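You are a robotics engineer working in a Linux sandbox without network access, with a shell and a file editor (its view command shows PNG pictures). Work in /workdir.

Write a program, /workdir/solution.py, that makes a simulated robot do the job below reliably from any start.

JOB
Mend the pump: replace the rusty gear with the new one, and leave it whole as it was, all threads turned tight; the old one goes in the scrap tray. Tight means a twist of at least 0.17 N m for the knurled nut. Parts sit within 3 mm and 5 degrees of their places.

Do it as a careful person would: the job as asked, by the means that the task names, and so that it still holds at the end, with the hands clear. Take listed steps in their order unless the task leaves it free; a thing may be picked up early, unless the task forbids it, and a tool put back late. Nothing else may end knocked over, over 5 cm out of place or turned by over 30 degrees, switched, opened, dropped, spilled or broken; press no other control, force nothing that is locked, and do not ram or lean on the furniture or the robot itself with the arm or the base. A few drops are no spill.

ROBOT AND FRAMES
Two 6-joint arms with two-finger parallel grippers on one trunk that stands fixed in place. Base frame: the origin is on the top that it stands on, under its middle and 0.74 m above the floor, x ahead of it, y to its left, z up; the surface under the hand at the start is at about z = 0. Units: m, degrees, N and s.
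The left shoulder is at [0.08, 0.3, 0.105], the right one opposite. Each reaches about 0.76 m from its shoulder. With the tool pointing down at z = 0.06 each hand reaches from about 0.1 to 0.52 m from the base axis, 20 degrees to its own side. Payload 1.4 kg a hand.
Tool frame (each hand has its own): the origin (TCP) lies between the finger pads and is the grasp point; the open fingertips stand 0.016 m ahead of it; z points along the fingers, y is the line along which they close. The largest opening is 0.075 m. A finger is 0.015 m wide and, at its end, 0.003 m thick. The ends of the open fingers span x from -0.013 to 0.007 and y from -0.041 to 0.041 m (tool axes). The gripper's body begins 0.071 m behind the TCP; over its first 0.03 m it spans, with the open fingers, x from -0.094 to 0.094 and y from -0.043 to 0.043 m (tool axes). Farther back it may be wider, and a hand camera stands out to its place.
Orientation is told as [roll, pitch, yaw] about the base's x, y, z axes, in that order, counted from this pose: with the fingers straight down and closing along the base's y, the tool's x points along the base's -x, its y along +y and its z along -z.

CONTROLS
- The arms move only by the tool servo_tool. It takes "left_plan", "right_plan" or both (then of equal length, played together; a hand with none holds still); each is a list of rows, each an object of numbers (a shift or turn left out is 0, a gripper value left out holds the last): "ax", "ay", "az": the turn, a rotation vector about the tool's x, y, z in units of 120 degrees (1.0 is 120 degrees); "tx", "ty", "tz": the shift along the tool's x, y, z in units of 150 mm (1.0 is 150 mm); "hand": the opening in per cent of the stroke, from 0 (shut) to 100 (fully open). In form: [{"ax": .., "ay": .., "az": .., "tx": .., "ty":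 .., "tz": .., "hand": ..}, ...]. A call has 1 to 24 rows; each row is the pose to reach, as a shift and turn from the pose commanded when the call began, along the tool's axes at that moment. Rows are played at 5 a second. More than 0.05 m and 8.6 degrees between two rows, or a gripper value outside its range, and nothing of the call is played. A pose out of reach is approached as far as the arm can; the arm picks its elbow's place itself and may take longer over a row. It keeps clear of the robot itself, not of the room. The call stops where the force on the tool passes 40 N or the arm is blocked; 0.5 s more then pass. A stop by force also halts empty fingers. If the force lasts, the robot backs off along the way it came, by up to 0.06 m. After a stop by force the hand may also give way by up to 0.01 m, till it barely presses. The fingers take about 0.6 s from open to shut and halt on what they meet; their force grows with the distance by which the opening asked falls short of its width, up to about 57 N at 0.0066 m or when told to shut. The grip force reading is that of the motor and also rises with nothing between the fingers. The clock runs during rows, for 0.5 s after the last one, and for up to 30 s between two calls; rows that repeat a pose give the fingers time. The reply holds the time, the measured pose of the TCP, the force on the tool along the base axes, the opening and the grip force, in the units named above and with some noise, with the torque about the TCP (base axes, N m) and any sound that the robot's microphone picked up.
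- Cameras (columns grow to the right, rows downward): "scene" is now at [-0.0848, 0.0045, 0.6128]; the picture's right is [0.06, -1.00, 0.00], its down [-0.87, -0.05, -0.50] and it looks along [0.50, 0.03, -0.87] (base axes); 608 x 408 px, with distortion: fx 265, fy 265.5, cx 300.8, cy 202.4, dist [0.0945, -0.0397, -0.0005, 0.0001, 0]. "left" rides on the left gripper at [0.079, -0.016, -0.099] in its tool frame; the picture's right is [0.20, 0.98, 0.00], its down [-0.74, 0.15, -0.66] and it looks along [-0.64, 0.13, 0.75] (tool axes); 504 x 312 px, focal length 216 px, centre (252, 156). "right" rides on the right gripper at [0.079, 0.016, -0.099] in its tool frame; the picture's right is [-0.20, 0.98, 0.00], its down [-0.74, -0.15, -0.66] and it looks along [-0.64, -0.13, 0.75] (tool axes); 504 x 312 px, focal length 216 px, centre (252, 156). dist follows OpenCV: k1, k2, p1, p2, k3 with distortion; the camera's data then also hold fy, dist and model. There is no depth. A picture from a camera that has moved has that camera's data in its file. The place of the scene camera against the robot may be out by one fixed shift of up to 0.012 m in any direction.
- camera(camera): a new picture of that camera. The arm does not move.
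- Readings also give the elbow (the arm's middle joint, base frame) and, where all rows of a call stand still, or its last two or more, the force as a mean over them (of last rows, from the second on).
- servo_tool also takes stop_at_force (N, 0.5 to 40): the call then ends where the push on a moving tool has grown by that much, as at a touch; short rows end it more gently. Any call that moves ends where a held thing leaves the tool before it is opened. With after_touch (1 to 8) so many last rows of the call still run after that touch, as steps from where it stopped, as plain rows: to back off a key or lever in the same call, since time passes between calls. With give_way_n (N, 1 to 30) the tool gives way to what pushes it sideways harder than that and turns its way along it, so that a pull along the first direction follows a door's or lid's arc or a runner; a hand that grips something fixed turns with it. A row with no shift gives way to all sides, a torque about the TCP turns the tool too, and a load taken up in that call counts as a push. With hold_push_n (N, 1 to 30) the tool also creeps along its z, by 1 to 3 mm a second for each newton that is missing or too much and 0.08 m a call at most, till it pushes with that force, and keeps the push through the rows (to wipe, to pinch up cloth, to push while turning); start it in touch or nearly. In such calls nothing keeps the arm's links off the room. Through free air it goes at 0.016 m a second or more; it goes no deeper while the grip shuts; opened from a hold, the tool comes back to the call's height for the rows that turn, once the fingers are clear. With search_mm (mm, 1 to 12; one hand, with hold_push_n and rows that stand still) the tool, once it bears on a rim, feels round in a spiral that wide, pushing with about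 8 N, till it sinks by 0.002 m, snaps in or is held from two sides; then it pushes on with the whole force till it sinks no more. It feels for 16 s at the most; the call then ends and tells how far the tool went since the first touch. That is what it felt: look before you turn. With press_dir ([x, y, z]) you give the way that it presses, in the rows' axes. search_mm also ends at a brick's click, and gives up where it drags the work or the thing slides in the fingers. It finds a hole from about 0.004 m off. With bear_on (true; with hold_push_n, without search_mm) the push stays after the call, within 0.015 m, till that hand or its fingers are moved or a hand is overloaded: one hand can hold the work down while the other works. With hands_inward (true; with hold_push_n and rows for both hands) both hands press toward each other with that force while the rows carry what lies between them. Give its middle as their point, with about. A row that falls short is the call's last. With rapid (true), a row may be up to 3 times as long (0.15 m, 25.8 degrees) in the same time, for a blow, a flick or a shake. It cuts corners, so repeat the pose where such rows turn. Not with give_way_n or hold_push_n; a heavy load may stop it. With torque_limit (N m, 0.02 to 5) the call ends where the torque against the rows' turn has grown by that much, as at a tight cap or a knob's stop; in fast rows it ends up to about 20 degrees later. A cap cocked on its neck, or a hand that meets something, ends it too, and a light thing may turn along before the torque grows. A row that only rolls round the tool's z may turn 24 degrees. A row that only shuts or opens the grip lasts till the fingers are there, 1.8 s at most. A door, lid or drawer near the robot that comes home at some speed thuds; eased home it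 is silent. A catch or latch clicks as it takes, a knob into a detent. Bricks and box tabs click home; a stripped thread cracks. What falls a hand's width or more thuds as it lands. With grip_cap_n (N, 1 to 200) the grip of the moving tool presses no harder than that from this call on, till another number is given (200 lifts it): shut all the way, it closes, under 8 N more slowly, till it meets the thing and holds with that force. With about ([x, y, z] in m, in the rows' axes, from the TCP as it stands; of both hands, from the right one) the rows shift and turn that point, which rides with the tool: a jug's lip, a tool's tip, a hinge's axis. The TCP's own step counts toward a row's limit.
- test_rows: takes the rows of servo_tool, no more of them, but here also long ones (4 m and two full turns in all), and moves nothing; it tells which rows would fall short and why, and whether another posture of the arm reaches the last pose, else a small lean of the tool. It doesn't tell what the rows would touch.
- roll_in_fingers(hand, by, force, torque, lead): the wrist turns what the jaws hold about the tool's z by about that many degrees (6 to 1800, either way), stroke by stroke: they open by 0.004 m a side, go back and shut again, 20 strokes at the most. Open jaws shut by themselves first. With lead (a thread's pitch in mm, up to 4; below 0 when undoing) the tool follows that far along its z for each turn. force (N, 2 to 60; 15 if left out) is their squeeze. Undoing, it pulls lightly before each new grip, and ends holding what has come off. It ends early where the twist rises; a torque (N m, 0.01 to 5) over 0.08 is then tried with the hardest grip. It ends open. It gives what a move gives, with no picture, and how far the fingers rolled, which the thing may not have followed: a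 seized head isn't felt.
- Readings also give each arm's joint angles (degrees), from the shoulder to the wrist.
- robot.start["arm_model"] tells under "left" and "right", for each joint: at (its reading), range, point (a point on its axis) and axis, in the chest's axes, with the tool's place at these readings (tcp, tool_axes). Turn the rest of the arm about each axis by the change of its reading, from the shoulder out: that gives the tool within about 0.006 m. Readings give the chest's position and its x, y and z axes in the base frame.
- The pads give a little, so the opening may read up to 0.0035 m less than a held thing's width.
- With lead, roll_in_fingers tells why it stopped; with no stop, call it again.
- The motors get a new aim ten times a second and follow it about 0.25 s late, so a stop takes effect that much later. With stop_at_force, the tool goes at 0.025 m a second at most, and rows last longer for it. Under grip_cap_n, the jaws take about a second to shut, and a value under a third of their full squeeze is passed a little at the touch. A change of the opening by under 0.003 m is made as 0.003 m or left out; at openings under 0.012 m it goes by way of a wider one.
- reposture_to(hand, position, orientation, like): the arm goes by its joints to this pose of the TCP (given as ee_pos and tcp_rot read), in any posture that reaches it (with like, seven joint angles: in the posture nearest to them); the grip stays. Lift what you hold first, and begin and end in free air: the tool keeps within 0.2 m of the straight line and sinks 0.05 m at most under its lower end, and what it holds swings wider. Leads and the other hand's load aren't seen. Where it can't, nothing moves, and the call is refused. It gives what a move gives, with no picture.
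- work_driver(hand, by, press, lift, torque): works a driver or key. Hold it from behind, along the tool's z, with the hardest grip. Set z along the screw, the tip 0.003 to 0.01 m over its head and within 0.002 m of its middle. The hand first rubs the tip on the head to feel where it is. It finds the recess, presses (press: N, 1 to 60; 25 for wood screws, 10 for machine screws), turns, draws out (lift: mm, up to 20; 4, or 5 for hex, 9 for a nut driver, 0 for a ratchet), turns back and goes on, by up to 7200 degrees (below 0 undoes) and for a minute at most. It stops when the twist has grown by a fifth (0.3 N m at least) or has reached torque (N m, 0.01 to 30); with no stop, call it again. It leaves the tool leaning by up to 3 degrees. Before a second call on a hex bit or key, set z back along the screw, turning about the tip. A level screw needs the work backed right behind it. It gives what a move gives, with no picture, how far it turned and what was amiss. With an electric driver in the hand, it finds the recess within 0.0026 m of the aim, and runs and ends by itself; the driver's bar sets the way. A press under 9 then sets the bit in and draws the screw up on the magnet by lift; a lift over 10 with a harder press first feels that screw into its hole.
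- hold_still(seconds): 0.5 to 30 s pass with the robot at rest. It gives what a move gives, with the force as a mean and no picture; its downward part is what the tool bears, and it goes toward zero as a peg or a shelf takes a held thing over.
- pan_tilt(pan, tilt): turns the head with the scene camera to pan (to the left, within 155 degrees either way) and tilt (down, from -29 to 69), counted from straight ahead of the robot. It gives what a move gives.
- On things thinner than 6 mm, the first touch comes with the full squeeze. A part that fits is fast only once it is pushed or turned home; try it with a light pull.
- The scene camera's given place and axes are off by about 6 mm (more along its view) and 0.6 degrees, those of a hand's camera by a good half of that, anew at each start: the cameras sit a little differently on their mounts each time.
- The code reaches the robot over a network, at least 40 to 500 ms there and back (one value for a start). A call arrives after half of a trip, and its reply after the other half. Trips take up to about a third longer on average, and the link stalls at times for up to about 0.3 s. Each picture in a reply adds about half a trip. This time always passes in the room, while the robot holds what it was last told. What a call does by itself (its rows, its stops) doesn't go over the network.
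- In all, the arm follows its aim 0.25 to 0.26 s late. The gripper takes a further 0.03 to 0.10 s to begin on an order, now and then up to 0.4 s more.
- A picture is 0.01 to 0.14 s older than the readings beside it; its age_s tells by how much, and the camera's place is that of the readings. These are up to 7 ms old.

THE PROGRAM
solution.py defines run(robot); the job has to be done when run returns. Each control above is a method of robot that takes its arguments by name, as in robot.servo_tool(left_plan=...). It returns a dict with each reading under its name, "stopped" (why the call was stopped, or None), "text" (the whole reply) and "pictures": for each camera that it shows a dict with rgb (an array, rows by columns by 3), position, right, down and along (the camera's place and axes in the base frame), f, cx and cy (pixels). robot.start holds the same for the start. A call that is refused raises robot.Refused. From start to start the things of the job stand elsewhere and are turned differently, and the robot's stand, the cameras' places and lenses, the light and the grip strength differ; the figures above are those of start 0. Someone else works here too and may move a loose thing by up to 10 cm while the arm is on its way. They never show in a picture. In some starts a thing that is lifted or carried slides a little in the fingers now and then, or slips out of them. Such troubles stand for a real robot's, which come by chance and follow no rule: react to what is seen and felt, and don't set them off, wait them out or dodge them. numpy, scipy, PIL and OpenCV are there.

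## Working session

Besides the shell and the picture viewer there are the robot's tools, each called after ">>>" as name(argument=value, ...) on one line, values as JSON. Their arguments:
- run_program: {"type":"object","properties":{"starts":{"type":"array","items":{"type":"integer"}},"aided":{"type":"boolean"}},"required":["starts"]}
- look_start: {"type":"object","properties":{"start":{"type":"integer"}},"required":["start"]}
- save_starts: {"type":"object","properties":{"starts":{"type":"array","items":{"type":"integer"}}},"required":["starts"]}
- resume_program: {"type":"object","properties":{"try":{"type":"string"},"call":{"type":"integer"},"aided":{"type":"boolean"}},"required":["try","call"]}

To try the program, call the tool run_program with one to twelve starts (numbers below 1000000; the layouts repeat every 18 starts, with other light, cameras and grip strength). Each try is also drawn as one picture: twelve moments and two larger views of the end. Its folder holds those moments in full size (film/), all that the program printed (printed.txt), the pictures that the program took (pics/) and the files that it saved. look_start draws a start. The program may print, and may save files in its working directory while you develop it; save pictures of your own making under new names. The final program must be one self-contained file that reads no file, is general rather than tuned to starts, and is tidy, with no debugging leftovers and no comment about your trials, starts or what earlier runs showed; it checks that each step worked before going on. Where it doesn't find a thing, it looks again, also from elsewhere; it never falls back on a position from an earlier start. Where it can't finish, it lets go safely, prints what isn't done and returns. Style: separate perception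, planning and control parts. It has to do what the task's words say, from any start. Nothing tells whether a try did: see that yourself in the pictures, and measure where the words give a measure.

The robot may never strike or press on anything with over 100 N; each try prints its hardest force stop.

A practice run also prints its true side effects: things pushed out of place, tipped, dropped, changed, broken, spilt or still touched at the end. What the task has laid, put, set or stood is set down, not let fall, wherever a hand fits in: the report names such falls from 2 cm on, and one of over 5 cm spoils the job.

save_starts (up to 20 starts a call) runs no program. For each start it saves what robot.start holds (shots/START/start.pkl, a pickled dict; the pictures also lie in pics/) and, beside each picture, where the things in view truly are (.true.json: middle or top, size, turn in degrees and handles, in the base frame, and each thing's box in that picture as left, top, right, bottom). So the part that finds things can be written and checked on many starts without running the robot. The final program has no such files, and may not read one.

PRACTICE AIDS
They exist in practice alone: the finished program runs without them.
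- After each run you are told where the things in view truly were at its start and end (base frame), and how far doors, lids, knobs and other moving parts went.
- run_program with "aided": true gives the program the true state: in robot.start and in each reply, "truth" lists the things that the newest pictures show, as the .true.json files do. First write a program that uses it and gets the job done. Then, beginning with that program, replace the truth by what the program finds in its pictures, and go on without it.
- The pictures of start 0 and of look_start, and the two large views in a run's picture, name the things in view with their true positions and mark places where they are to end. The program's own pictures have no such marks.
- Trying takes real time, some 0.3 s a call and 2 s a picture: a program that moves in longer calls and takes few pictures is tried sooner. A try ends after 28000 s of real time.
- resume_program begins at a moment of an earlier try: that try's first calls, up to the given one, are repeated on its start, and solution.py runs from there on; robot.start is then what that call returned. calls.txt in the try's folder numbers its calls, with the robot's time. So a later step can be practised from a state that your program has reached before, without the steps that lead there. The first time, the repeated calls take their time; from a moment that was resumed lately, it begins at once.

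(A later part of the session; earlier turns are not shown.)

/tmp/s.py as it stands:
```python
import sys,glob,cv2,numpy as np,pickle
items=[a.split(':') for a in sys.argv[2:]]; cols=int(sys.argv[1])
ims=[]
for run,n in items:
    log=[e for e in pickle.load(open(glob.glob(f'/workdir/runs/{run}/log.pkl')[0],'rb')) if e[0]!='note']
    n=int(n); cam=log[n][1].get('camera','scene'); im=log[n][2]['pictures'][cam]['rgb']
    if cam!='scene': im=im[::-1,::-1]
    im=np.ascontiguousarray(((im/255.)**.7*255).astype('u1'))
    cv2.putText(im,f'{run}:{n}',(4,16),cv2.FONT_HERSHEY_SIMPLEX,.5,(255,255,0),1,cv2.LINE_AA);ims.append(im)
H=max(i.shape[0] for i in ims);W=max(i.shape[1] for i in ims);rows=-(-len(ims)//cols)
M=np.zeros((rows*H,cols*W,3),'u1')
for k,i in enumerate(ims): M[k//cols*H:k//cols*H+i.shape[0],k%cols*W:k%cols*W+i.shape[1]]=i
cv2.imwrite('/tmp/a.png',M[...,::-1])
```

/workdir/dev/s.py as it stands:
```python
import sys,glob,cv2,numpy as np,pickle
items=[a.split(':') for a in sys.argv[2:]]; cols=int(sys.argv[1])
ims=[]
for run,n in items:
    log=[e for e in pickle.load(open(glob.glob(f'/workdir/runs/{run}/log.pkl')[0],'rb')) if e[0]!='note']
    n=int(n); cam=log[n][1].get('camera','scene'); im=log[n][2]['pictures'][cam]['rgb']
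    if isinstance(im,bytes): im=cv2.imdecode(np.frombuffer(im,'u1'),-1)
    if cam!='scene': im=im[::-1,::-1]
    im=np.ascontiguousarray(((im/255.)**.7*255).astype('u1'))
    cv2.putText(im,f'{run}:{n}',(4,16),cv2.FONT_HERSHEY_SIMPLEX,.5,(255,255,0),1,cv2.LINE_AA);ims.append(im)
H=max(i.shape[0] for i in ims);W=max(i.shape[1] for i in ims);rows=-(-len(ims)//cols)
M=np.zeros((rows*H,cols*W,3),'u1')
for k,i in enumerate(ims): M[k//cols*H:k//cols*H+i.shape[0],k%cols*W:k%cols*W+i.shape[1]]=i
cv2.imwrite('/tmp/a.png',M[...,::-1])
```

>>> run_program(starts=[100,101,102,103,104,105,106,107,108,109,110,111], aided=true)

```text
start 100: the program ran to its end; ended at 939 s after 484 calls; force stops 0; side effects: none; picture: runs/047_start100/film.png
truly, at the start (base frame, m): new gear middle [0.294, 0.01, 0.018], turned 116.0 degrees; brass wear plate middle [0.34, 0.15, 0.049], turned -90.0 degrees; pump cover middle [0.34, 0.15, 0.062], turned -90.0 degrees; knurled nut middle [0.34, 0.2, 0.073], turned -90.0 degrees; knurled nut middle [0.34, 0.1, 0.073], turned -90.0 degrees; drive sprocket middle [0.34, 0.165, 0.079], turned -90.0 degrees; scrap tray top [0.36, -0.16, 0.004], turned -90.0 degrees; ribbed rest middle [0.37, 0.385, 0.009], turned -90.0 degrees; scrap tray middle [0.36, -0.16, 0.015], turned -90.0 degrees; leaflet middle [0.629, 0.093, 0.133], turned -98.0 degrees
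truly, at the end (base frame, m): long drive gear middle [0.34, 0.165, 0.056], turned -89.0 degrees; brass wear plate middle [0.34, 0.15, 0.049], turned -89.0 degrees; pump cover middle [0.34, 0.15, 0.062], turned -90.0 degrees; knurled nut middle [0.34, 0.2, 0.073], turned -53.0 degrees; knurled nut middle [0.34, 0.1, 0.073], turned 29.0 degrees; drive sprocket middle [0.34, 0.165, 0.079], turned -90.0 degrees; rusty gear middle [0.331, -0.144, 0.022], turned -5.0 degrees; scrap tray top [0.36, -0.161, 0.004], turned -90.0 degrees; ribbed rest middle [0.37, 0.385, 0.009], turned -90.0 degrees; leaflet middle [0.629, 0.093, 0.133], turned -98.0 degrees; scrap tray middle [0.36, -0.161, 0.015], turned -90.0 degrees
Trying to take off the second nut: the second nut slipped from the fingers.
Trying to take off the cover: the cover slipped from the fingers.
Trying to put in the new gear: the new gear slipped from the fingers.
DONE

start 101: the program ran to its end; ended at 970 s after 446 calls; force stops 0; side effects: none; picture: runs/047_start101/film.png
truly, at the start (base frame, m): new gear middle [0.308, -0.04, 0.018], turned -119.0 degrees; brass wear plate middle [0.34, 0.15, 0.049], turned -90.0 degrees; pump cover middle [0.34, 0.15, 0.062], turned -90.0 degrees; knurled nut middle [0.34, 0.2, 0.073], turned -90.0 degrees; knurled nut middle [0.34, 0.1, 0.073], turned -90.0 degrees; drive sprocket middle [0.34, 0.165, 0.079], turned -90.0 degrees; scrap tray top [0.36, -0.16, 0.004], turned -90.0 degrees; ribbed rest middle [0.37, 0.385, 0.009], turned -90.0 degrees; scrap tray middle [0.36, -0.16, 0.015], turned -90.0 degrees; leaflet middle [0.584, 0.05, 0.133], turned -86.0 degrees
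truly, at the end (base frame, m): long drive gear middle [0.34, 0.165, 0.056], turned -90.0 degrees; brass wear plate middle [0.34, 0.15, 0.049], turned -90.0 degrees; pump cover middle [0.34, 0.15, 0.062], turned -90.0 degrees; knurled nut middle [0.34, 0.2, 0.073], turned 180.0 degrees; knurled nut middle [0.34, 0.1, 0.073], turned 30.0 degrees; drive sprocket middle [0.34, 0.165, 0.079], turned -120.0 degrees; rusty gear middle [0.332, -0.146, 0.022], turned -4.0 degrees; scrap tray top [0.36, -0.16, 0.004], turned -90.0 degrees; ribbed rest middle [0.37, 0.385, 0.009], turned -90.0 degrees; leaflet middle [0.584, 0.05, 0.133], turned -86.0 degrees; scrap tray middle [0.36, -0.16, 0.015], turned -90.0 degrees
Trying to take off the sprocket: the sprocket slipped from the fingers.
Trying to put in the new gear: the new gear slipped from the fingers.
DONE

start 102: the program ran to its end; ended at 1530 s after 755 calls; force stops 0; side effects: none; picture: runs/047_start102/film.png
truly, at the start (base frame, m): new gear middle [0.208, 0.023, 0.018], turned -103.0 degrees; brass wear plate middle [0.34, 0.05, 0.049], turned -90.0 degrees; pump cover middle [0.34, 0.05, 0.062], turned -90.0 degrees; knurled nut middle [0.34, 0.1, 0.073], turned -90.0 degrees; knurled nut middle [0.34, 0.0, 0.073], turned -90.0 degrees; drive sprocket middle [0.34, 0.065, 0.079], turned -90.0 degrees; scrap tray top [0.376, -0.121, 0.004], turned -178.0 degrees; ribbed rest middle [0.37, 0.285, 0.009], turned -90.0 degrees; scrap tray middle [0.376, -0.121, 0.015], turned -178.0 degrees; leaflet middle [0.583, 0.102, 0.133], turned -88.0 degrees
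truly, at the end (base frame, m): long drive gear middle [0.34, 0.065, 0.056], turned -89.0 degrees; brass wear plate middle [0.34, 0.05, 0.049], turned -90.0 degrees; pump cover middle [0.34, 0.05, 0.062], turned -90.0 degrees; knurled nut middle [0.34, 0.1, 0.073], turned 64.0 degrees; knurled nut middle [0.34, 0.0, 0.073], turned 24.0 degrees; drive sprocket middle [0.34, 0.065, 0.079], turned -90.0 degrees; rusty gear middle [0.36, -0.089, 0.022], turned 2.0 degrees; scrap tray top [0.376, -0.121, 0.004], turned -178.0 degrees; ribbed rest middle [0.371, 0.285, 0.009], turned -90.0 degrees; leaflet middle [0.583, 0.102, 0.133], turned -88.0 degrees; scrap tray middle [0.376, -0.121, 0.015], turned -178.0 degrees
Trying to take off the second nut: the second nut slipped from the fingers.
Trying to put on the wear plate: the wear plate slipped from the fingers.
Trying to put on the cover: the cover slipped from the fingers.
Trying to screw on the second nut: the second nut is not on its seat.
DONE

start 103: the program ran to its end; ended at 878 s after 429 calls; force stops 0; side effects: none; picture: runs/047_start103/film.png
truly, at the start (base frame, m): long drive gear middle [0.34, 0.165, 0.056], turned -90.0 degrees; new gear middle [0.25, -0.045, 0.018], turned -71.0 degrees; brass wear plate middle [0.34, 0.15, 0.049], turned -90.0 degrees; pump cover middle [0.34, 0.15, 0.062], turned -90.0 degrees; knurled nut middle [0.34, 0.2, 0.073], turned -90.0 degrees; knurled nut middle [0.34, 0.1, 0.073], turned -90.0 degrees; drive sprocket middle [0.34, 0.165, 0.079], turned -90.0 degrees; scrap tray top [0.36, -0.16, 0.004], turned -90.0 degrees; ribbed rest middle [0.37, 0.385, 0.009], turned -90.0 degrees; scrap tray middle [0.36, -0.16, 0.015],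 turned -90.0 degrees; leaflet middle [0.56, 0.023, 0.133], turned -93.0 degrees
truly, at the end (base frame, m): long drive gear middle [0.34, 0.165, 0.056], turned -87.0 degrees; brass wear plate middle [0.34, 0.15, 0.049], turned -90.0 degrees; pump cover middle [0.34, 0.15, 0.062], turned -90.0 degrees; knurled nut middle [0.34, 0.2, 0.073], turned -60.0 degrees; knurled nut middle [0.34, 0.1, 0.073], turned 13.0 degrees; drive sprocket middle [0.34, 0.165, 0.079], turned -90.0 degrees; rusty gear middle [0.335, -0.141, 0.022], turned -4.0 degrees; scrap tray top [0.36, -0.16, 0.004], turned -90.0 degrees; ribbed rest middle [0.37, 0.385, 0.009], turned -90.0 degrees; leaflet middle [0.56, 0.023, 0.133], turned -93.0 degrees; scrap tray middle [0.36, -0.16, 0.015], turned -90.0 degrees
Trying to take off the cover: the cover slipped from the fingers.
DONE

start 104: the program ran to its end; ended at 873 s after 449 calls; force stops 0; side effects: none; picture: runs/047_start104/film.png
truly, at the start (base frame, m): new gear middle [0.187, 0.044, 0.018], turned 98.0 degrees; brass wear plate middle [0.34, 0.15, 0.049], turned -90.0 degrees; pump cover middle [0.34, 0.15, 0.062], turned -90.0 degrees; knurled nut middle [0.34, 0.2, 0.073], turned -90.0 degrees; knurled nut middle [0.34, 0.1, 0.073], turned -90.0 degrees; drive sprocket middle [0.34, 0.165, 0.079], turned -90.0 degrees; scrap tray top [0.36, -0.16, 0.004], turned -90.0 degrees; ribbed rest middle [0.37, 0.385, 0.009], turned -90.0 degrees; scrap tray middle [0.36, -0.16, 0.015], turned -90.0 degrees; leaflet middle [0.624, 0.267, 0.133], turned -91.0 degrees
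truly, at the end (base frame, m): long drive gear middle [0.34, 0.166, 0.056], turned -90.0 degrees; brass wear plate middle [0.34, 0.15, 0.049], turned -90.0 degrees; pump cover middle [0.34, 0.151, 0.062], turned -90.0 degrees; knurled nut middle [0.34, 0.2, 0.073], turned 147.0 degrees; knurled nut middle [0.34, 0.1, 0.073], turned 65.0 degrees; drive sprocket middle [0.34, 0.166, 0.079], turned -90.0 degrees; rusty gear middle [0.331, -0.144, 0.022], turned -2.0 degrees; scrap tray top [0.36, -0.16, 0.004], turned -90.0 degrees; ribbed rest middle [0.37, 0.385, 0.009], turned -90.0 degrees; leaflet middle [0.624, 0.267, 0.133], turned -91.0 degrees; scrap tray middle [0.36, -0.16, 0.015], turned -90.0 degrees
Trying to take off the second nut: the second nut slipped from the fingers.
DONE

start 105: the program ran to its end; ended at 903 s after 473 calls; force stops 0; side effects: none; picture: runs/047_start105/film.png
truly, at the start (base frame, m): new gear middle [0.245, -0.048, 0.018], turned -146.0 degrees; brass wear plate middle [0.34, 0.1, 0.049], turned -90.0 degrees; pump cover middle [0.34, 0.1, 0.062], turned -90.0 degrees; knurled nut middle [0.34, 0.15, 0.073], turned -90.0 degrees; knurled nut middle [0.34, 0.05, 0.073], turned -90.0 degrees; drive sprocket middle [0.34, 0.115, 0.079], turned -90.0 degrees; scrap tray top [0.36, -0.21, 0.004], turned -90.0 degrees; ribbed rest middle [0.37, 0.335, 0.009], turned -90.0 degrees; scrap tray middle [0.36, -0.21, 0.015], turned -90.0 degrees; leaflet middle [0.625, 0.015, 0.133], turned -97.0 degrees
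truly, at the end (base frame, m): long drive gear middle [0.34, 0.115, 0.056], turned -89.0 degrees; brass wear plate middle [0.339, 0.1, 0.049], turned -90.0 degrees; pump cover middle [0.34, 0.1, 0.062], turned -90.0 degrees; knurled nut middle [0.34, 0.15, 0.073], turned 2.0 degrees; knurled nut middle [0.34, 0.05, 0.073], turned 176.0 degrees; drive sprocket middle [0.34, 0.115, 0.079], turned -120.0 degrees; rusty gear middle [0.336, -0.198, 0.022], turned -5.0 degrees; scrap tray top [0.36, -0.21, 0.004], turned -90.0 degrees; ribbed rest middle [0.37, 0.335, 0.009], turned -90.0 degrees; scrap tray middle [0.36, -0.21, 0.015], turned -90.0 degrees; leaflet middle [0.625, 0.015, 0.133], turned -97.0 degrees
Trying to take off the sprocket: the sprocket slipped from the fingers.
Trying to take off the first nut: the first nut slipped from the fingers.
Trying to put in the new gear: the new gear slipped from the fingers.
Trying to screw on the second nut: the second nut slipped from the fingers.
DONE

start 106: the program ran to its end; ended at 965 s after 485 calls; force stops 0; side effects: none; picture: runs/047_start106/film.png
truly, at the start (base frame, m): new gear middle [0.203, 0.134, 0.018], turned 157.0 degrees; brass wear plate middle [0.34, 0.15, 0.049], turned -90.0 degrees; pump cover middle [0.34, 0.15, 0.062], turned -90.0 degrees; knurled nut middle [0.34, 0.2, 0.073], turned -90.0 degrees; knurled nut middle [0.34, 0.1, 0.073], turned -90.0 degrees; drive sprocket middle [0.34, 0.165, 0.079], turned -90.0 degrees; scrap tray top [0.36, -0.16, 0.004], turned -90.0 degrees; ribbed rest middle [0.37, 0.385, 0.009], turned -90.0 degrees; scrap tray middle [0.36, -0.16, 0.015], turned -90.0 degrees; leaflet middle [0.599, 0.116, 0.133], turned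 -90.0 degrees
truly, at the end (base frame, m): long drive gear middle [0.34, 0.165, 0.056], turned -91.0 degrees; brass wear plate middle [0.34, 0.15, 0.049], turned -90.0 degrees; pump cover middle [0.34, 0.151, 0.062], turned -90.0 degrees; knurled nut middle [0.34, 0.2, 0.073], turned -178.0 degrees; knurled nut middle [0.34, 0.1, 0.073], turned 93.0 degrees; drive sprocket middle [0.34, 0.165, 0.079], turned -90.0 degrees; rusty gear middle [0.332, -0.147, 0.022], turned 2.0 degrees; scrap tray top [0.36, -0.16, 0.004], turned -90.0 degrees; ribbed rest middle [0.37, 0.385, 0.009], turned -90.0 degrees; leaflet middle [0.599, 0.116, 0.133], turned -90.0 degrees; scrap tray middle [0.36, -0.16, 0.015], turned -90.0 degrees
Trying to scrap the rusty gear: the rusty gear slipped from the fingers.
Trying to put on the cover: the cover slipped from the fingers.
Trying to screw on the second nut: the second nut slipped from the fingers.
Trying to screw on the second nut: the second nut slipped from the fingers.
DONE

start 107: the program ran to its end; ended at 720 s after 319 calls; force stops 0; side effects: none; picture: runs/047_start107/film.png
truly, at the start (base frame, m): new gear middle [0.288, -0.058, 0.018], turned -115.0 degrees; brass wear plate middle [0.34, 0.1, 0.049], turned -90.0 degrees; pump cover middle [0.34, 0.1, 0.062], turned -90.0 degrees; knurled nut middle [0.34, 0.15, 0.073], turned -90.0 degrees; knurled nut middle [0.34, 0.05, 0.073], turned -90.0 degrees; drive sprocket middle [0.34, 0.115, 0.079], turned -90.0 degrees; scrap tray top [0.36, -0.21, 0.004], turned -90.0 degrees; ribbed rest middle [0.37, 0.335, 0.009], turned -90.0 degrees; scrap tray middle [0.36, -0.21, 0.015], turned -90.0 degrees; leaflet middle [0.59, -0.012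, 0.133], turned -86.0 degrees
truly, at the end (base frame, m): long drive gear middle [0.34, 0.115, 0.056], turned -90.0 degrees; new gear middle [0.34, 0.086, 0.044], turned -108.0 degrees; brass wear plate middle [0.404, 0.134, 0.013], turned -42.0 degrees; pump cover middle [0.259, 0.289, 0.011], turned -90.0 degrees; knurled nut middle [0.235, 0.159, 0.012], turned -74.0 degrees; knurled nut middle [0.235, 0.041, 0.012], turned 91.0 degrees; drive sprocket middle [0.237, 0.102, 0.006], turned -107.0 degrees; rusty gear middle [0.334, -0.2, 0.022], turned -6.0 degrees; scrap tray top [0.36, -0.21, 0.004], turned -90.0 degrees; ribbed rest middle [0.373, 0.336, 0.009], turned -89.0 degrees; scrap tray middle [0.36, -0.21, 0.015], turned -90.0 degrees; leaflet middle [0.59, -0.012, 0.133], turned -86.0 degrees
Trying to take off the sprocket: the sprocket slipped from the fingers.
Trying to take off the wear plate: the wear plate slipped from the fingers.
Trying to put on the wear plate: the wear plate slipped from the fingers.
Trying to put on the wear plate: the wear plate slipped from the fingers.
Trying to put on the wear plate: the wear plate slipped from the fingers.
Trying to put on the wear plate: the hand cannot get at the wear plate.
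Trying to put on the wear plate: the hand cannot get at the wear plate.
Trying to put on the wear plate: the hand cannot get at the wear plate.
Trying to put on the wear plate: the wear plate slipped from the fingers.
GIVE UP put on the wear plate

start 108: the program ran to its end; ended at 963 s after 492 calls; force stops 0; side effects: none; picture: runs/047_start108/film.png
truly, at the start (base frame, m): new gear middle [0.226, -0.095, 0.018], turned 155.0 degrees; brass wear plate middle [0.34, 0.15, 0.049], turned -90.0 degrees; pump cover middle [0.34, 0.15, 0.062], turned -90.0 degrees; knurled nut middle [0.34, 0.2, 0.073], turned -90.0 degrees; knurled nut middle [0.34, 0.1, 0.073], turned -90.0 degrees; drive sprocket middle [0.34, 0.165, 0.079], turned -90.0 degrees; scrap tray top [0.36, -0.16, 0.004], turned -90.0 degrees; ribbed rest middle [0.37, 0.385, 0.009], turned -90.0 degrees; scrap tray middle [0.36, -0.16, 0.015], turned -90.0 degrees; leaflet middle [0.578, 0.244, 0.133], turned -85.0 degrees
truly, at the end (base frame, m): long drive gear middle [0.34, 0.166, 0.056], turned -88.0 degrees; brass wear plate middle [0.34, 0.15, 0.049], turned -90.0 degrees; pump cover middle [0.34, 0.151, 0.062], turned -90.0 degrees; knurled nut middle [0.34, 0.2, 0.073], turned 147.0 degrees; knurled nut middle [0.34, 0.1, 0.073], turned 19.0 degrees; drive sprocket middle [0.34, 0.166, 0.079], turned -90.0 degrees; rusty gear middle [0.333, -0.145, 0.022], turned -3.0 degrees; scrap tray top [0.36, -0.16, 0.004], turned -90.0 degrees; ribbed rest middle [0.37, 0.385, 0.009], turned -90.0 degrees; leaflet middle [0.578, 0.244, 0.133], turned -85.0 degrees; scrap tray middle [0.36, -0.16, 0.015], turned -90.0 degrees
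Trying to scrap the rusty gear: the rusty gear slipped from the fingers.
Trying to put on the cover: the cover slipped from the fingers.
Trying to put on the cover: the cover slipped from the fingers.
DONE

start 109: the program ran to its end; ended at 1168 s after 546 calls; force stops 0; side effects: none; picture: runs/047_start109/film.png
truly, at the start (base frame, m): new gear middle [0.427, 0.154, 0.018], turned 35.0 degrees; brass wear plate middle [0.34, 0.15, 0.049], turned -90.0 degrees; pump cover middle [0.34, 0.15, 0.062], turned -90.0 degrees; knurled nut middle [0.34, 0.2, 0.073], turned -90.0 degrees; knurled nut middle [0.34, 0.1, 0.073], turned -90.0 degrees; drive sprocket middle [0.34, 0.165, 0.079], turned -90.0 degrees; scrap tray top [0.244, -0.094, 0.004], turned -7.0 degrees; ribbed rest middle [0.37, 0.385, 0.009], turned -90.0 degrees; leaflet middle [0.628, 0.184, 0.133], turned -96.0 degrees; scrap tray middle [0.244, -0.094, 0.015], turned -7.0 degrees
truly, at the end (base frame, m): long drive gear middle [0.34, 0.165, 0.056], turned -90.0 degrees; brass wear plate middle [0.339, 0.15, 0.049], turned -90.0 degrees; pump cover middle [0.34, 0.15, 0.062], turned -90.0 degrees; knurled nut middle [0.34, 0.2, 0.073], turned 166.0 degrees; knurled nut middle [0.34, 0.1, 0.073], turned 20.0 degrees; drive sprocket middle [0.34, 0.165, 0.079], turned -90.0 degrees; rusty gear middle [0.233, -0.063, 0.022], turned -39.0 degrees; scrap tray top [0.244, -0.094, 0.004], turned -7.0 degrees; ribbed rest middle [0.37, 0.385, 0.009], turned -90.0 degrees; leaflet middle [0.628, 0.184, 0.133], turned -96.0 degrees; scrap tray middle [0.244, -0.094, 0.015], turned -7.0 degrees
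Trying to take off the cover: the cover slipped from the fingers.
Trying to put on the cover: the cover slipped from the fingers.
Trying to put on the cover: the cover slipped from the fingers.
DONE

start 110: the program ran to its end; ended at 961 s after 481 calls; force stops 0; side effects: none; picture: runs/047_start110/film.png
truly, at the start (base frame, m): new gear middle [0.362, 0.007, 0.018], turned 58.0 degrees; brass wear plate middle [0.34, 0.15, 0.049], turned -90.0 degrees; pump cover middle [0.34, 0.15, 0.062], turned -90.0 degrees; knurled nut middle [0.34, 0.2, 0.073], turned -90.0 degrees; knurled nut middle [0.34, 0.1, 0.073], turned -90.0 degrees; drive sprocket middle [0.34, 0.165, 0.079], turned -90.0 degrees; scrap tray top [0.36, -0.16, 0.004], turned -90.0 degrees; ribbed rest middle [0.37, 0.385, 0.009], turned -90.0 degrees; scrap tray middle [0.36, -0.16, 0.015], turned -90.0 degrees; leaflet middle [0.632, 0.069, 0.133], turned -91.0 degrees
truly, at the end (base frame, m): long drive gear middle [0.34, 0.165, 0.056], turned -90.0 degrees; brass wear plate middle [0.34, 0.151, 0.049], turned -90.0 degrees; pump cover middle [0.34, 0.15, 0.062], turned -90.0 degrees; knurled nut middle [0.34, 0.2, 0.073], turned 169.0 degrees; knurled nut middle [0.34, 0.1, 0.073], turned 19.0 degrees; drive sprocket middle [0.34, 0.165, 0.079], turned -120.0 degrees; rusty gear middle [0.332, -0.144, 0.022], turned -5.0 degrees; scrap tray top [0.36, -0.16, 0.004], turned -90.0 degrees; ribbed rest middle [0.37, 0.385, 0.009], turned -90.0 degrees; scrap tray middle [0.36, -0.16, 0.015], turned -90.0 degrees; leaflet middle [0.632, 0.069, 0.133], turned -91.0 degrees
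Trying to take off the cover: the cover slipped from the fingers.
Trying to click on the sprocket: the sprocket slipped from the fingers.
DONE

start 111: the program ran to its end; ended at 698 s after 328 calls; force stops 0; side effects: none; picture: runs/047_start111/film.png
truly, at the start (base frame, m): new gear middle [0.25, 0.02, 0.018], turned -172.0 degrees; brass wear plate middle [0.34, 0.15, 0.049], turned -90.0 degrees; pump cover middle [0.34, 0.15, 0.062], turned -90.0 degrees; knurled nut middle [0.34, 0.2, 0.073], turned -90.0 degrees; knurled nut middle [0.34, 0.1, 0.073], turned -90.0 degrees; drive sprocket middle [0.34, 0.165, 0.079], turned -90.0 degrees; scrap tray top [0.36, -0.16, 0.004], turned -90.0 degrees; ribbed rest middle [0.37, 0.385, 0.009], turned -90.0 degrees; scrap tray middle [0.36, -0.16, 0.015], turned -90.0 degrees; leaflet middle [0.62, 0.153, 0.133], turned -86.0 degrees
truly, at the end (base frame, m): long drive gear middle [0.34, 0.165, 0.056], turned -90.0 degrees; new gear middle [0.34, 0.135, 0.044], turned -144.0 degrees; brass wear plate middle [0.34, 0.151, 0.049], turned -90.0 degrees; pump cover middle [0.129, 0.489, 0.01], turned 36.0 degrees; knurled nut middle [0.226, 0.091, 0.012], turned -164.0 degrees; knurled nut middle [0.166, 0.128, 0.012], turned -81.0 degrees; drive sprocket middle [0.225, 0.149, 0.006], turned -90.0 degrees; rusty gear middle [0.333, -0.144, 0.022], turned -5.0 degrees; scrap tray top [0.36, -0.16, 0.004], turned -90.0 degrees; ribbed rest middle [0.37, 0.385, 0.009], turned -90.0 degrees; leaflet middle [0.62, 0.153, 0.133], turned -86.0 degrees; scrap tray middle [0.36, -0.16, 0.015], turned -90.0 degrees
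Trying to take off the cover: the cover slipped from the fingers.
Trying to put on the cover: something is in the way at the cover.
Trying to put on the cover: something is in the way at the cover.
Trying to put on the cover: something is in the way at the cover.
Trying to put on the cover: something is in the way at the cover.
GIVE UP put on the cover
```

```bash
cd /workdir; ls runs | tail -14; grep -n "INJECT\|SLIPPED\|TROUBLE\|CRASH\|grip wear\|closed on wear\|CLOSE wear\|shove" runs/047_start107/log.txt | cut -c1-220
```

```text
045_start53
046_start53
047_start100
047_start101
047_start102
047_start103
047_start104
047_start105
047_start106
047_start107
047_start108
047_start109
047_start110
047_start111
39:30 INJECT sprocket 5 11
40:31 SLIPPED sprocket 0.0 [234.12 100.35  54.11] 
41:31 TROUBLE 1 take off the sprocket | the sprocket slipped from the fingers | take_off > put_aside > park > travel > inject > check_hold
146:142 closed on wear plate 55.5 59.8
152:146 INJECT wear plate 3 18
153:147 SLIPPED wear plate 0.0 [363.09 152.57 101.  ] 
154:147 TROUBLE 2 take off the wear plate | the wear plate slipped from the fingers | take_off > put_aside > park > travel > inject > check_hold
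166:157    CLOSE wear plate 1.81 [432.   121.27   5.65] 8.01 24.35
234:216 grip wear plate pinch 1 lean 44.34 tool tilt 41.53 heading -62.71 o 71.5
240:223 closed on wear plate 55.5 60.1
244:225 INJECT wear plate 1 25
245:226 SLIPPED wear plate 0.0 [428.43 119.62  46.34] 
246:226 TROUBLE 3 put on the wear plate | the wear plate slipped from the fingers | install > put_in > fetch > park > travel > inject > check_hold
257:236    CLOSE wear plate 1.94 [426.15 122.96   6.09] 8.58 24.59
258:236 grip wear plate pinch 1 lean 27.67 tool tilt 25.15 heading -63.51 o 71.5
264:243 closed on wear plate 55.5 60.2
269:246 SLIPPED wear plate 0.0 [425.44 116.7   87.79] stopped in row 6 (left hand): the held thing left the tool; the commanded pose is now the measured one STOPPED:stopped in row 6 (left hand): the held thing left the t
270:246 TROUBLE 4 put on the wear plate | the wear plate slipped from the fingers | install > put_in > fetch > park > travel > check_hold
281:257    CLOSE wear plate 1.67 [412.19 129.23  10.36] 15.87 34.9
282:257 grip wear plate pinch 1 lean 18.05 tool tilt 18.89 heading -52.76 o 65.5
288:264 closed on wear plate 55.5 60.3
293:267 SLIPPED wear plate 0.0 [412.56 128.22  70.71] stopped in row 5 (left hand): the held thing left the tool; the commanded pose is now the measured one STOPPED:stopped in row 5 (left hand): the held thing left the t
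294:267 TROUBLE 5 put on the wear plate | the wear plate slipped from the fingers | install > put_in > fetch > park > travel > check_hold
305:278    CLOSE wear plate 1.53 [407.21 130.68  10.93] 16.52 37.28
306:278 TROUBLE 6 put on the wear plate | the hand cannot get at the wear plate | install > put_in > fetch > pick_up > shove > best_shove
317:287    CLOSE wear plate 1.57 [407.12 130.81  11.2 ] 17.1 37.36
318:287 TROUBLE 7 put on the wear plate | the hand cannot get at the wear plate | install > put_in > fetch > pick_up > shove > best_shove
329:296    CLOSE wear plate 1.6 [407.11 130.79  11.16] 17.09 37.28
330:296 TROUBLE 8 put on the wear plate | the hand cannot get at the wear plate | install > put_in > fetch > pick_up > shove > best_shove
341:305    CLOSE wear plate 1.57 [407.22 130.72  11.26] 17.41 37.26
342:305 grip wear plate pinch 1 lean 19.41 tool tilt 19.74 heading -50.04 o 65.5
348:312 closed on wear plate 55.5 59.9
353:315 SLIPPED wear plate 0.0 [405.21 129.16  74.17] stopped in row 5 (left hand): the held thing left the tool; the commanded pose is now the measured one STOPPED:stopped in row 5 (left hand): the held thing left the t
354:315 TROUBLE 9 put on the wear plate | the wear plate slipped from the fingers | install > put_in > fetch > park > travel > check_hold
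```

```bash
cd /workdir && grep -n "INJECT" runs/047_start111/log.txt; sed -n '/put on the cover/,$p' runs/047_start111/log.txt | grep -v "hunt view" | cut -c1-220 | head -70; grep -n "cover" runs/047_start111/log.txt | sed -n 1,30p | cut -c1-200
```

```text
128:119 INJECT cover 5 18
257 ===== 11 put on the cover clock 563.2 cpu 71
257 grip cover pinch 0 lean 122.85 tool tilt 47.06 heading 33.74 o 65.5
258 travelled 20 rows [ 2.81  0.07 -0.    0.05 -0.37 -0.03]
259    spot cover fallen 0.73 [123.68 493.3   21.25 -68.   169.07] [ 0.8  -0.67  1.26 -1.67 -0.3  -0.1 ] T:(129,489,-12 y36 t170)
261    spot cover fallen 0.77 [123.91 493.84  21.43 -64.53 168.95] [ 0.22  0.54  0.18 -0.36 -0.07 -0.14] T:(129,489,-12 y36 t170)
262 STOP left hand out of reach, approached as far as the arm can: row 1 (row 1: the arm would meet the robot's body; short by 0.004 m and 1.0 degrees)
263 STOP left hand out of reach, approached as far as the arm can: row 1 (row 1: the arm would meet the robot's body; short by 0.006 m and 1.0 degrees)
263    settled [ 3.5   1.61 -1.71 -0.56 -0.36 -0.34] 1
264 STOP left hand out of reach, approached as far as the arm can: row 1 (row 1: the arm would meet the robot's body; short by 0.007 m and 1.0 degrees)
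264 at grip [ 12.31   7.9  -12.01  -0.56  -0.36  -0.33]
264 TROUBLE 2 put on the cover | something is in the way at the cover | install > put_in > fetch > pick_up
264 CHECKPOINT t2 call 264
268 travelled 9 rows [-0.85 -0.03  0.66 -0.2  -0.25 -0.08]
270 travelled 9 rows [-0.06 -0.12 -0.05  0.18 -0.03 -0.06]
271    lead 0 1.71 [121.18 493.03   9.31] 169.45
274 travelled 9 rows [-0.55  0.91 -1.79 -0.72  0.32 -0.07]
276 travelled 8 rows [-1.36 -0.06 -1.23 -0.07  0.16  0.1 ]
277    CLOSE cover 1.66 [121.26 493.17   9.31] 169.4 -85.84
277 grip cover pinch 0 lean 122.78 tool tilt 47.06 heading 33.59 o 65.5
278 travelled 18 rows [ 1.37 -1.22 -1.39 -0.41 -0.3  -0.05]
279    spot cover fallen 0.73 [124.55 492.95  21.27 -67.37 169.13] [ 1.43 -0.88  1.4  -1.7  -0.47 -0.07] T:(129,489,-12 y36 t170)
280 STOP left hand out of reach, approached as far as the arm can: row 3 (row 3: the arm would meet the robot's body; short by 0.004 m and 0.0 degrees)
281    spot cover fallen 0.76 [123.34 494.27  21.39 -64.57 169.01] [-1.21  1.32  0.11 -0.26 -0.01  0.37] T:(129,489,-12 y36 t170)
282 STOP left hand out of reach, approached as far as the arm can: row 1 (row 1: the arm would meet the robot's body; short by 0.007 m and 1.0 degrees)
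283 STOP left hand out of reach, approached as far as the arm can: row 1 (row 1: the arm would meet the robot's body; short by 0.006 m and 1.0 degrees)
283    settled [ 3.95  3.27 -2.12 -0.37 -0.44  0.12] 1
284 STOP left hand out of reach, approached as far as the arm can: row 1 (row 1: the arm would meet the robot's body; short by 0.007 m and 1.0 degrees)
284 at grip [ 12.72   9.64 -12.48  -0.37  -0.44   0.12]
284 TROUBLE 3 put on the cover | something is in the way at the cover | install > put_in > fetch > pick_up
284 CHECKPOINT t3 call 284
288 travelled 9 rows [ 0.96  0.68  0.26 -0.38 -0.03 -0.02]
290 travelled 9 rows [-1.19  0.52  0.23  0.23  0.16  0.03]
291    lead 0 1.68 [120.88 493.22   9.06] 169.35
294 travelled 9 rows [ 0.88 -0.58 -2.33 -0.81  0.1   0.04]
296 travelled 9 rows [-0.64  0.78  0.15  0.55  0.08 -0.11]
297    CLOSE cover 1.76 [121.01 493.26   8.94] 169.47 -86.64
297 grip cover pinch 0 lean 122.86 tool tilt 47.07 heading 33.68 o 65.5
298 travelled 18 rows [ 0.01 -2.19  0.26 -0.52 -0.17 -0.07]
299    spot cover fallen 0.75 [124.7  492.83  21.32 -67.62 169.09] [ 1.84 -1.07  1.81 -1.82 -0.4  -0.46] T:(129,489,-12 y36 t170)
301    spot cover fallen 0.76 [123.74 493.93  21.3  -64.85 168.95] [-0.96  1.1  -0.01 -0.26  0.02  0.52] T:(129,489,-12 y36 t170)
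302 STOP left hand out of reach, approached as far as the arm can: row 1 (row 1: the arm would meet the robot's body; short by 0.003 m and 1.0 degrees)
303 STOP left hand out of reach, approached as far as the arm can: row 1 (row 1: the arm would meet the robot's body; short by 0.008 m and 1.0 degrees)
303    settled [ 2.53  2.49 -3.95 -0.44  0.11  0.47] 1
304 STOP left hand out of reach, approached as far as the arm can: row 1 (row 1: the arm would meet the robot's body; short by 0.008 m and 1.0 degrees)
304 at grip [ 11.29   8.83 -14.34  -0.44   0.11   0.47]
304 TROUBLE 4 put on the cover | something is in the way at the cover | install > put_in > fetch > pick_up
304 CHECKPOINT t4 call 304
308 travelled 9 rows [-0.03  0.05 -0.91 -0.55 -0.09  0.16]
310 travelled 9 rows [-0.01 -0.02 -0.68  0.38 -0.07 -0.09]
311    lead 0 1.68 [121.34 492.93   9.3 ] 169.32
314 travelled 9 rows [ 0.2   0.05 -2.39 -0.54  0.37  0.1 ]
316 travelled 9 rows [ 1.14 -0.72  0.52  0.24 -0.07 -0.01]
317    CLOSE cover 1.76 [121.16 492.94   9.98] 169.2 -77.16
317 grip cover pinch 0 lean 122.41 tool tilt 47.04 heading 34.32 o 65.5
318 travelled 18 rows [ 0.14  1.65  0.19  0.17 -0.06 -0.07]
319    spot cover fallen 0.75 [123.65 493.21  21.4  -68.33 169.07] [ 0.65 -0.55  0.86 -0.81 -0.25  0.04] T:(129,489,-12 y36 t170)
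320 STOP left hand out of reach, approached as far as the arm can: row 3 (row 3: the arm would meet the robot's body; short by 0.006 m and 0.0 degrees)
321    spot cover fallen 0.76 [123.5  493.5   21.66 -65.61 169.11] [-0.16  0.28  0.26 -0.22 -0.17 -0.2 ] T:(129,489,-12 y36 t170)
322 STOP left hand out of reach, approached as far as the arm can: row 1 (row 1: the arm would meet the robot's body; short by 0.007 m and 1.0 degrees)
323 STOP left hand out of reach, approached as far as the arm can: row 1 (row 1: the arm would meet the robot's body; short by 0.007 m and 1.0 degrees)
323    settled [ 4.73  4.97 -5.43 -0.05 -0.3  -0.36] 1
324 STOP left hand out of reach, approached as far as the arm can: row 1 (row 1: the arm would meet the robot's body; short by 0.008 m and 1.0 degrees)
324 at grip [ 13.57  11.41 -15.62  -0.05  -0.3   -0.35]
324 TROUBLE 5 put on the cover | something is in the way at the cover | install > put_in > fetch > pick_up
324 CHECKPOINT t5 call 324
324 GIVE UP put on the cover
328 travelled 13 rows [-1.54  2.72 -1.28 -0.12  0.44 -0.08]
118:110 ===== 6 take off the cover clock 286.8 cpu 12
122:115 closed on cover 49.7 56.9
127:119 parking cover [327.93 387.94  17.  ] tilt 0.0 lean 0.09
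128:119 INJECT cover 5 18
129:120 SLIPPED cover 0.0 [359.96 262.72  99.57] 
130:120 TROUBLE 1 take off the cover | the cover slipped from the fingers | take_off > put_aside > park > travel > inject > check_hold
141:130    CLOSE cover 1.66 [421.22 211.65  13.13] 165.09 -78.43
142:130 grip cover pinch 0 lean 132.41 tool tilt 33.13 heading -11.5 o 65.5
144:132    spot cover fallen 0.8 [424.63 211.67  24.77 -75.31 165.48] [ 0.65  0.05  1.26 -0.34 -0.4   0.46] T:(422,209,-13 y-13 t165)
145:134    spot cover fallen 0.83 [424.32 211.5   24.43 -76.62 165.51] [-0.31 -0.17 -0.35  0.18 -0.02  0.14] T:(422,209,-13 y-13 t165)
148:138 closed on cover 49.7 57.0
149:139 parking cover [209.3  540.71  62.78] tilt 84.42 lean 132.42
151:142    in hand cover 0.76 [ 0.05  0.17 -0.37 -0.14  0.24 -0.52] 0.75 [ 0.19  0.2  -0.59 -0.23  0.25 -0.67]
163:157    CLOSE cover 1.93 [121.04 493.3    9.42] 169.49 -85.39
266:257 ===== 11 put on the cover clock 563.2 cpu 71
267:257 grip cover pinch 0 lean 122.85 tool tilt 47.06 heading 33.74 o 65.5
269:259    spot cover fallen 0.73 [123.68 493.3   21.25 -68.   169.07] [ 0.8  -0.67  1.26 -1.67 -0.3  -0.1 ] T:(129,489,-12 y36 t170)
270:261    spot cover fallen 0.77 [123.91 493.84  21.43 -64.53 168.95] [ 0.22  0.54  0.18 -0.36 -0.07 -0.14] T:(129,489,-12 y36 t170)
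276:264 TROUBLE 2 put on the cover | something is in the way at the cover | install > put_in > fetch > pick_up
287:277    CLOSE cover 1.66 [121.26 493.17   9.31] 169.4 -85.84
288:277 grip cover pinch 0 lean 122.78 tool tilt 47.06 heading 33.59 o 65.5
290:279    spot cover fallen 0.73 [124.55 492.95  21.27 -67.37 169.13] [ 1.43 -0.88  1.4  -1.7  -0.47 -0.07] T:(129,489,-12 y36 t170)
292:281    spot cover fallen 0.76 [123.34 494.27  21.39 -64.57 169.01] [-1.21  1.32  0.11 -0.26 -0.01  0.37] T:(129,489,-12 y36 t170)
298:284 TROUBLE 3 put on the cover | something is in the way at the cover | install > put_in > fetch > pick_up
309:297    CLOSE cover 1.76 [121.01 493.26   8.94] 169.47 -86.64
310:297 grip cover pinch 0 lean 122.86 tool tilt 47.07 heading 33.68 o 65.5
312:299    spot cover fallen 0.75 [124.7  492.83  21.32 -67.62 169.09] [ 1.84 -1.07  1.81 -1.82 -0.4  -0.46] T:(129,489,-12 y36 t170)
313:301    spot cover fallen 0.76 [123.74 493.93  21.3  -64.85 168.95] [-0.96  1.1  -0.01 -0.26  0.02  0.52] T:(129,489,-12 y36 t170)
319:304 TROUBLE 4 put on the cover | something is in the way at the cover | install > put_in > fetch > pick_up
330:317    CLOSE cover 1.76 [121.16 492.94   9.98] 169.2 -77.16
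```

```bash
cd /workdir && sed -n 282,295p runs/047_start107/log.txt | cut -c1-260; python3 dev/s.py 3 047_start107:255 047_start107:257 047_start107:259 047_start107:266 047_start107:276 047_start107:278; sed -n 1,60p src/c_models.py
```

```text
257 grip wear plate pinch 1 lean 18.05 tool tilt 18.89 heading -52.76 o 65.5
258 travelled 10 rows [ 0.42  0.5   1.08  0.11 -0.34  0.02]
259    spot wear plate fallen 0.64 [411.09 127.73   7.43  34.63  16.42] [-0.48 -1.36 -0.72  0.01  0.56 -0.3 ] T:(412,123,-3 y-57 t165)
261    spot wear plate fallen 0.62 [411.34 127.28   7.37  34.98  16.04] [ 0.25 -0.45 -0.06 -0.23 -0.44  0.4 ] T:(412,123,-3 y-57 t165)
262    settled [ 0.61  0.07  0.54  0.03 -0.36 -0.04] 1
263 at grip [-0.4  -0.2  -0.22 -0.08  0.23  0.08]
264 closed on wear plate 55.5 60.3
266    in hand wear plate 0.59 [ 0.95  0.14  0.64 -0.17  2.02  0.39] 0.59 [ 0.87  0.18  0.78 -0.23  2.01  0.43]
266    held at [69.89 24.73 12.29] 16.7 hold [-11.87   0.15  22.89] T:(412,126,-3 y-58 t164)
266 parking wear plate [200. -54.   0.] tilt 0.0 lean 20.05
267 STOP stopped in row 5 (left hand): the held thing left the tool; the commanded pose is now the measured one STOPPED:stopped in row 5 (left hand): the held thing left the tool; the commanded pose is now the measured one
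267 SLIPPED wear plate 0.0 [412.56 128.22  70.71] stopped in row 5 (left hand): the held thing left the tool; the commanded pose is now the measured one STOPPED:stopped in row 5 (left hand): the held thing left the tool; the commanded pose is now the measured 
267 TROUBLE 5 put on the wear plate | the wear plate slipped from the fingers | install > put_in > fetch > park > travel > check_hold
267 CHECKPOINT t5 call 267


# ======================================================================================
# Perception: the things of the job (mm). A part's frame is at the middle of its underside;
# the pump's frame is on the bench under its middle, y toward the drive shaft.
# ======================================================================================

def lozenge(half_width, shoulder, shoulder_radius, end, end_radius):
    x = half_width - shoulder_radius
    return rounded([(x, -shoulder, shoulder_radius), (x, shoulder, shoulder_radius), (0, end, end_radius),
                    (-x, shoulder, shoulder_radius), (-x, -shoulder, shoulder_radius), (0, -end, end_radius)], 5)


QUADRANTS = ((1, -1), (1, 1), (-1, 1), (-1, -1))
FOOT_Y = {'left': 0.3, 'right': -0.3}
COLUMNS = np.array([(0, 0), (0.06, 0.3), (0.06, -0.3)])     # where the mast and the arms stand (m)
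STUD_Y, SHAFT_Y = 50.0, 15.0
BODY_OUTLINE = lozenge(25.1, 22.6, 19, 50.4, 13)
GEAR_OUTLINE = toothed(10, [(11.3, 2.4), (15, 2.25), (17.8, 0.85)])


def cavity_outline(radius):
    angle = np.linspace(-1, 1, 25)[:-1] * (np.pi - np.arccos(SHAFT_Y / radius))
    half = np.c_[-radius * np.sin(angle), SHAFT_Y + radius * np.cos(angle)]
    return np.vstack([half, -half])


def housing_lofts():
    return [
        prism(rounded([(57 * a, 87.2 * b, 8) for a, b in QUADRANTS]), 0, 6.8),
        *[prism(circle(5.9, 6, (52.3 * a, 82.5 * b), np.pi / 2), 6.8, 10.5, show='t') for a, b in QUADRANTS],
        prism(box(39.9, 33.8), 6.8, 14),
        *[prism(circle(3.9, 6, (33.2 * a, 26.2 * b), np.pi / 2), 14, 16.8, show='t') for a, b in QUADRANTS],
        prism(BODY_OUTLINE, 6.8, 45.7, hides=False),
        prism(BODY_OUTLINE, 6.8, 44, show=''),
        hole(cavity_outline(18.2), 45.7),
        *[prism(circle(3.5, 16, (0, y)), 45.7, 73.2) for y in (STUD_Y, -STUD_Y)],
        prism(circle(5.9, 20, (0, SHAFT_Y)), 45.7, 75.5),
        prism(circle(4.7, 20, (0, SHAFT_Y)), 75.5, 84.3, show='ts'),
        pipe(circle(9, 16, (0, 26.2)), -40.2, 38.2, show='s'),
        pipe(circle(9.05, 6, (0, 26.2)), -48, -40.2),
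        pipe(circle(9.7, 6, (0, 26.2)), 38.2, 44.7),
        pipe(circle(5, 12, (0, 26.2)), 44.7, 59.7)]


def teeth_lofts():
    return [prism(GEAR_OUTLINE, 0, 19.9, show='t', hides=False),
            prism(GEAR_OUTLINE, 0, 19.9, show='bs', hides=False, weight=0.5),
            prism(circle(11.3, 10, phase=np.pi / 10), 0, 19.9, show=''),
            *[prism(GEAR_OUTLINE[6 * k:6 * k + 6], 0, 19.9, show='') for k in range(10)]]


def gear_lofts():
    return [*teeth_lofts(), prism(circle(5.9), 19.9, 33.2)]


def plate_lofts():
    return [prism(lozenge(28.2, 24.8, 7.7, 50.2, 13.3), 0, 4.6),
            *[hole(circle(radius, 20, (0, sign * y)), 4.6)
              for radius, y in ((4.5, STUD_Y), (6.2, SHAFT_Y)) for sign in (1, -1)]]
```

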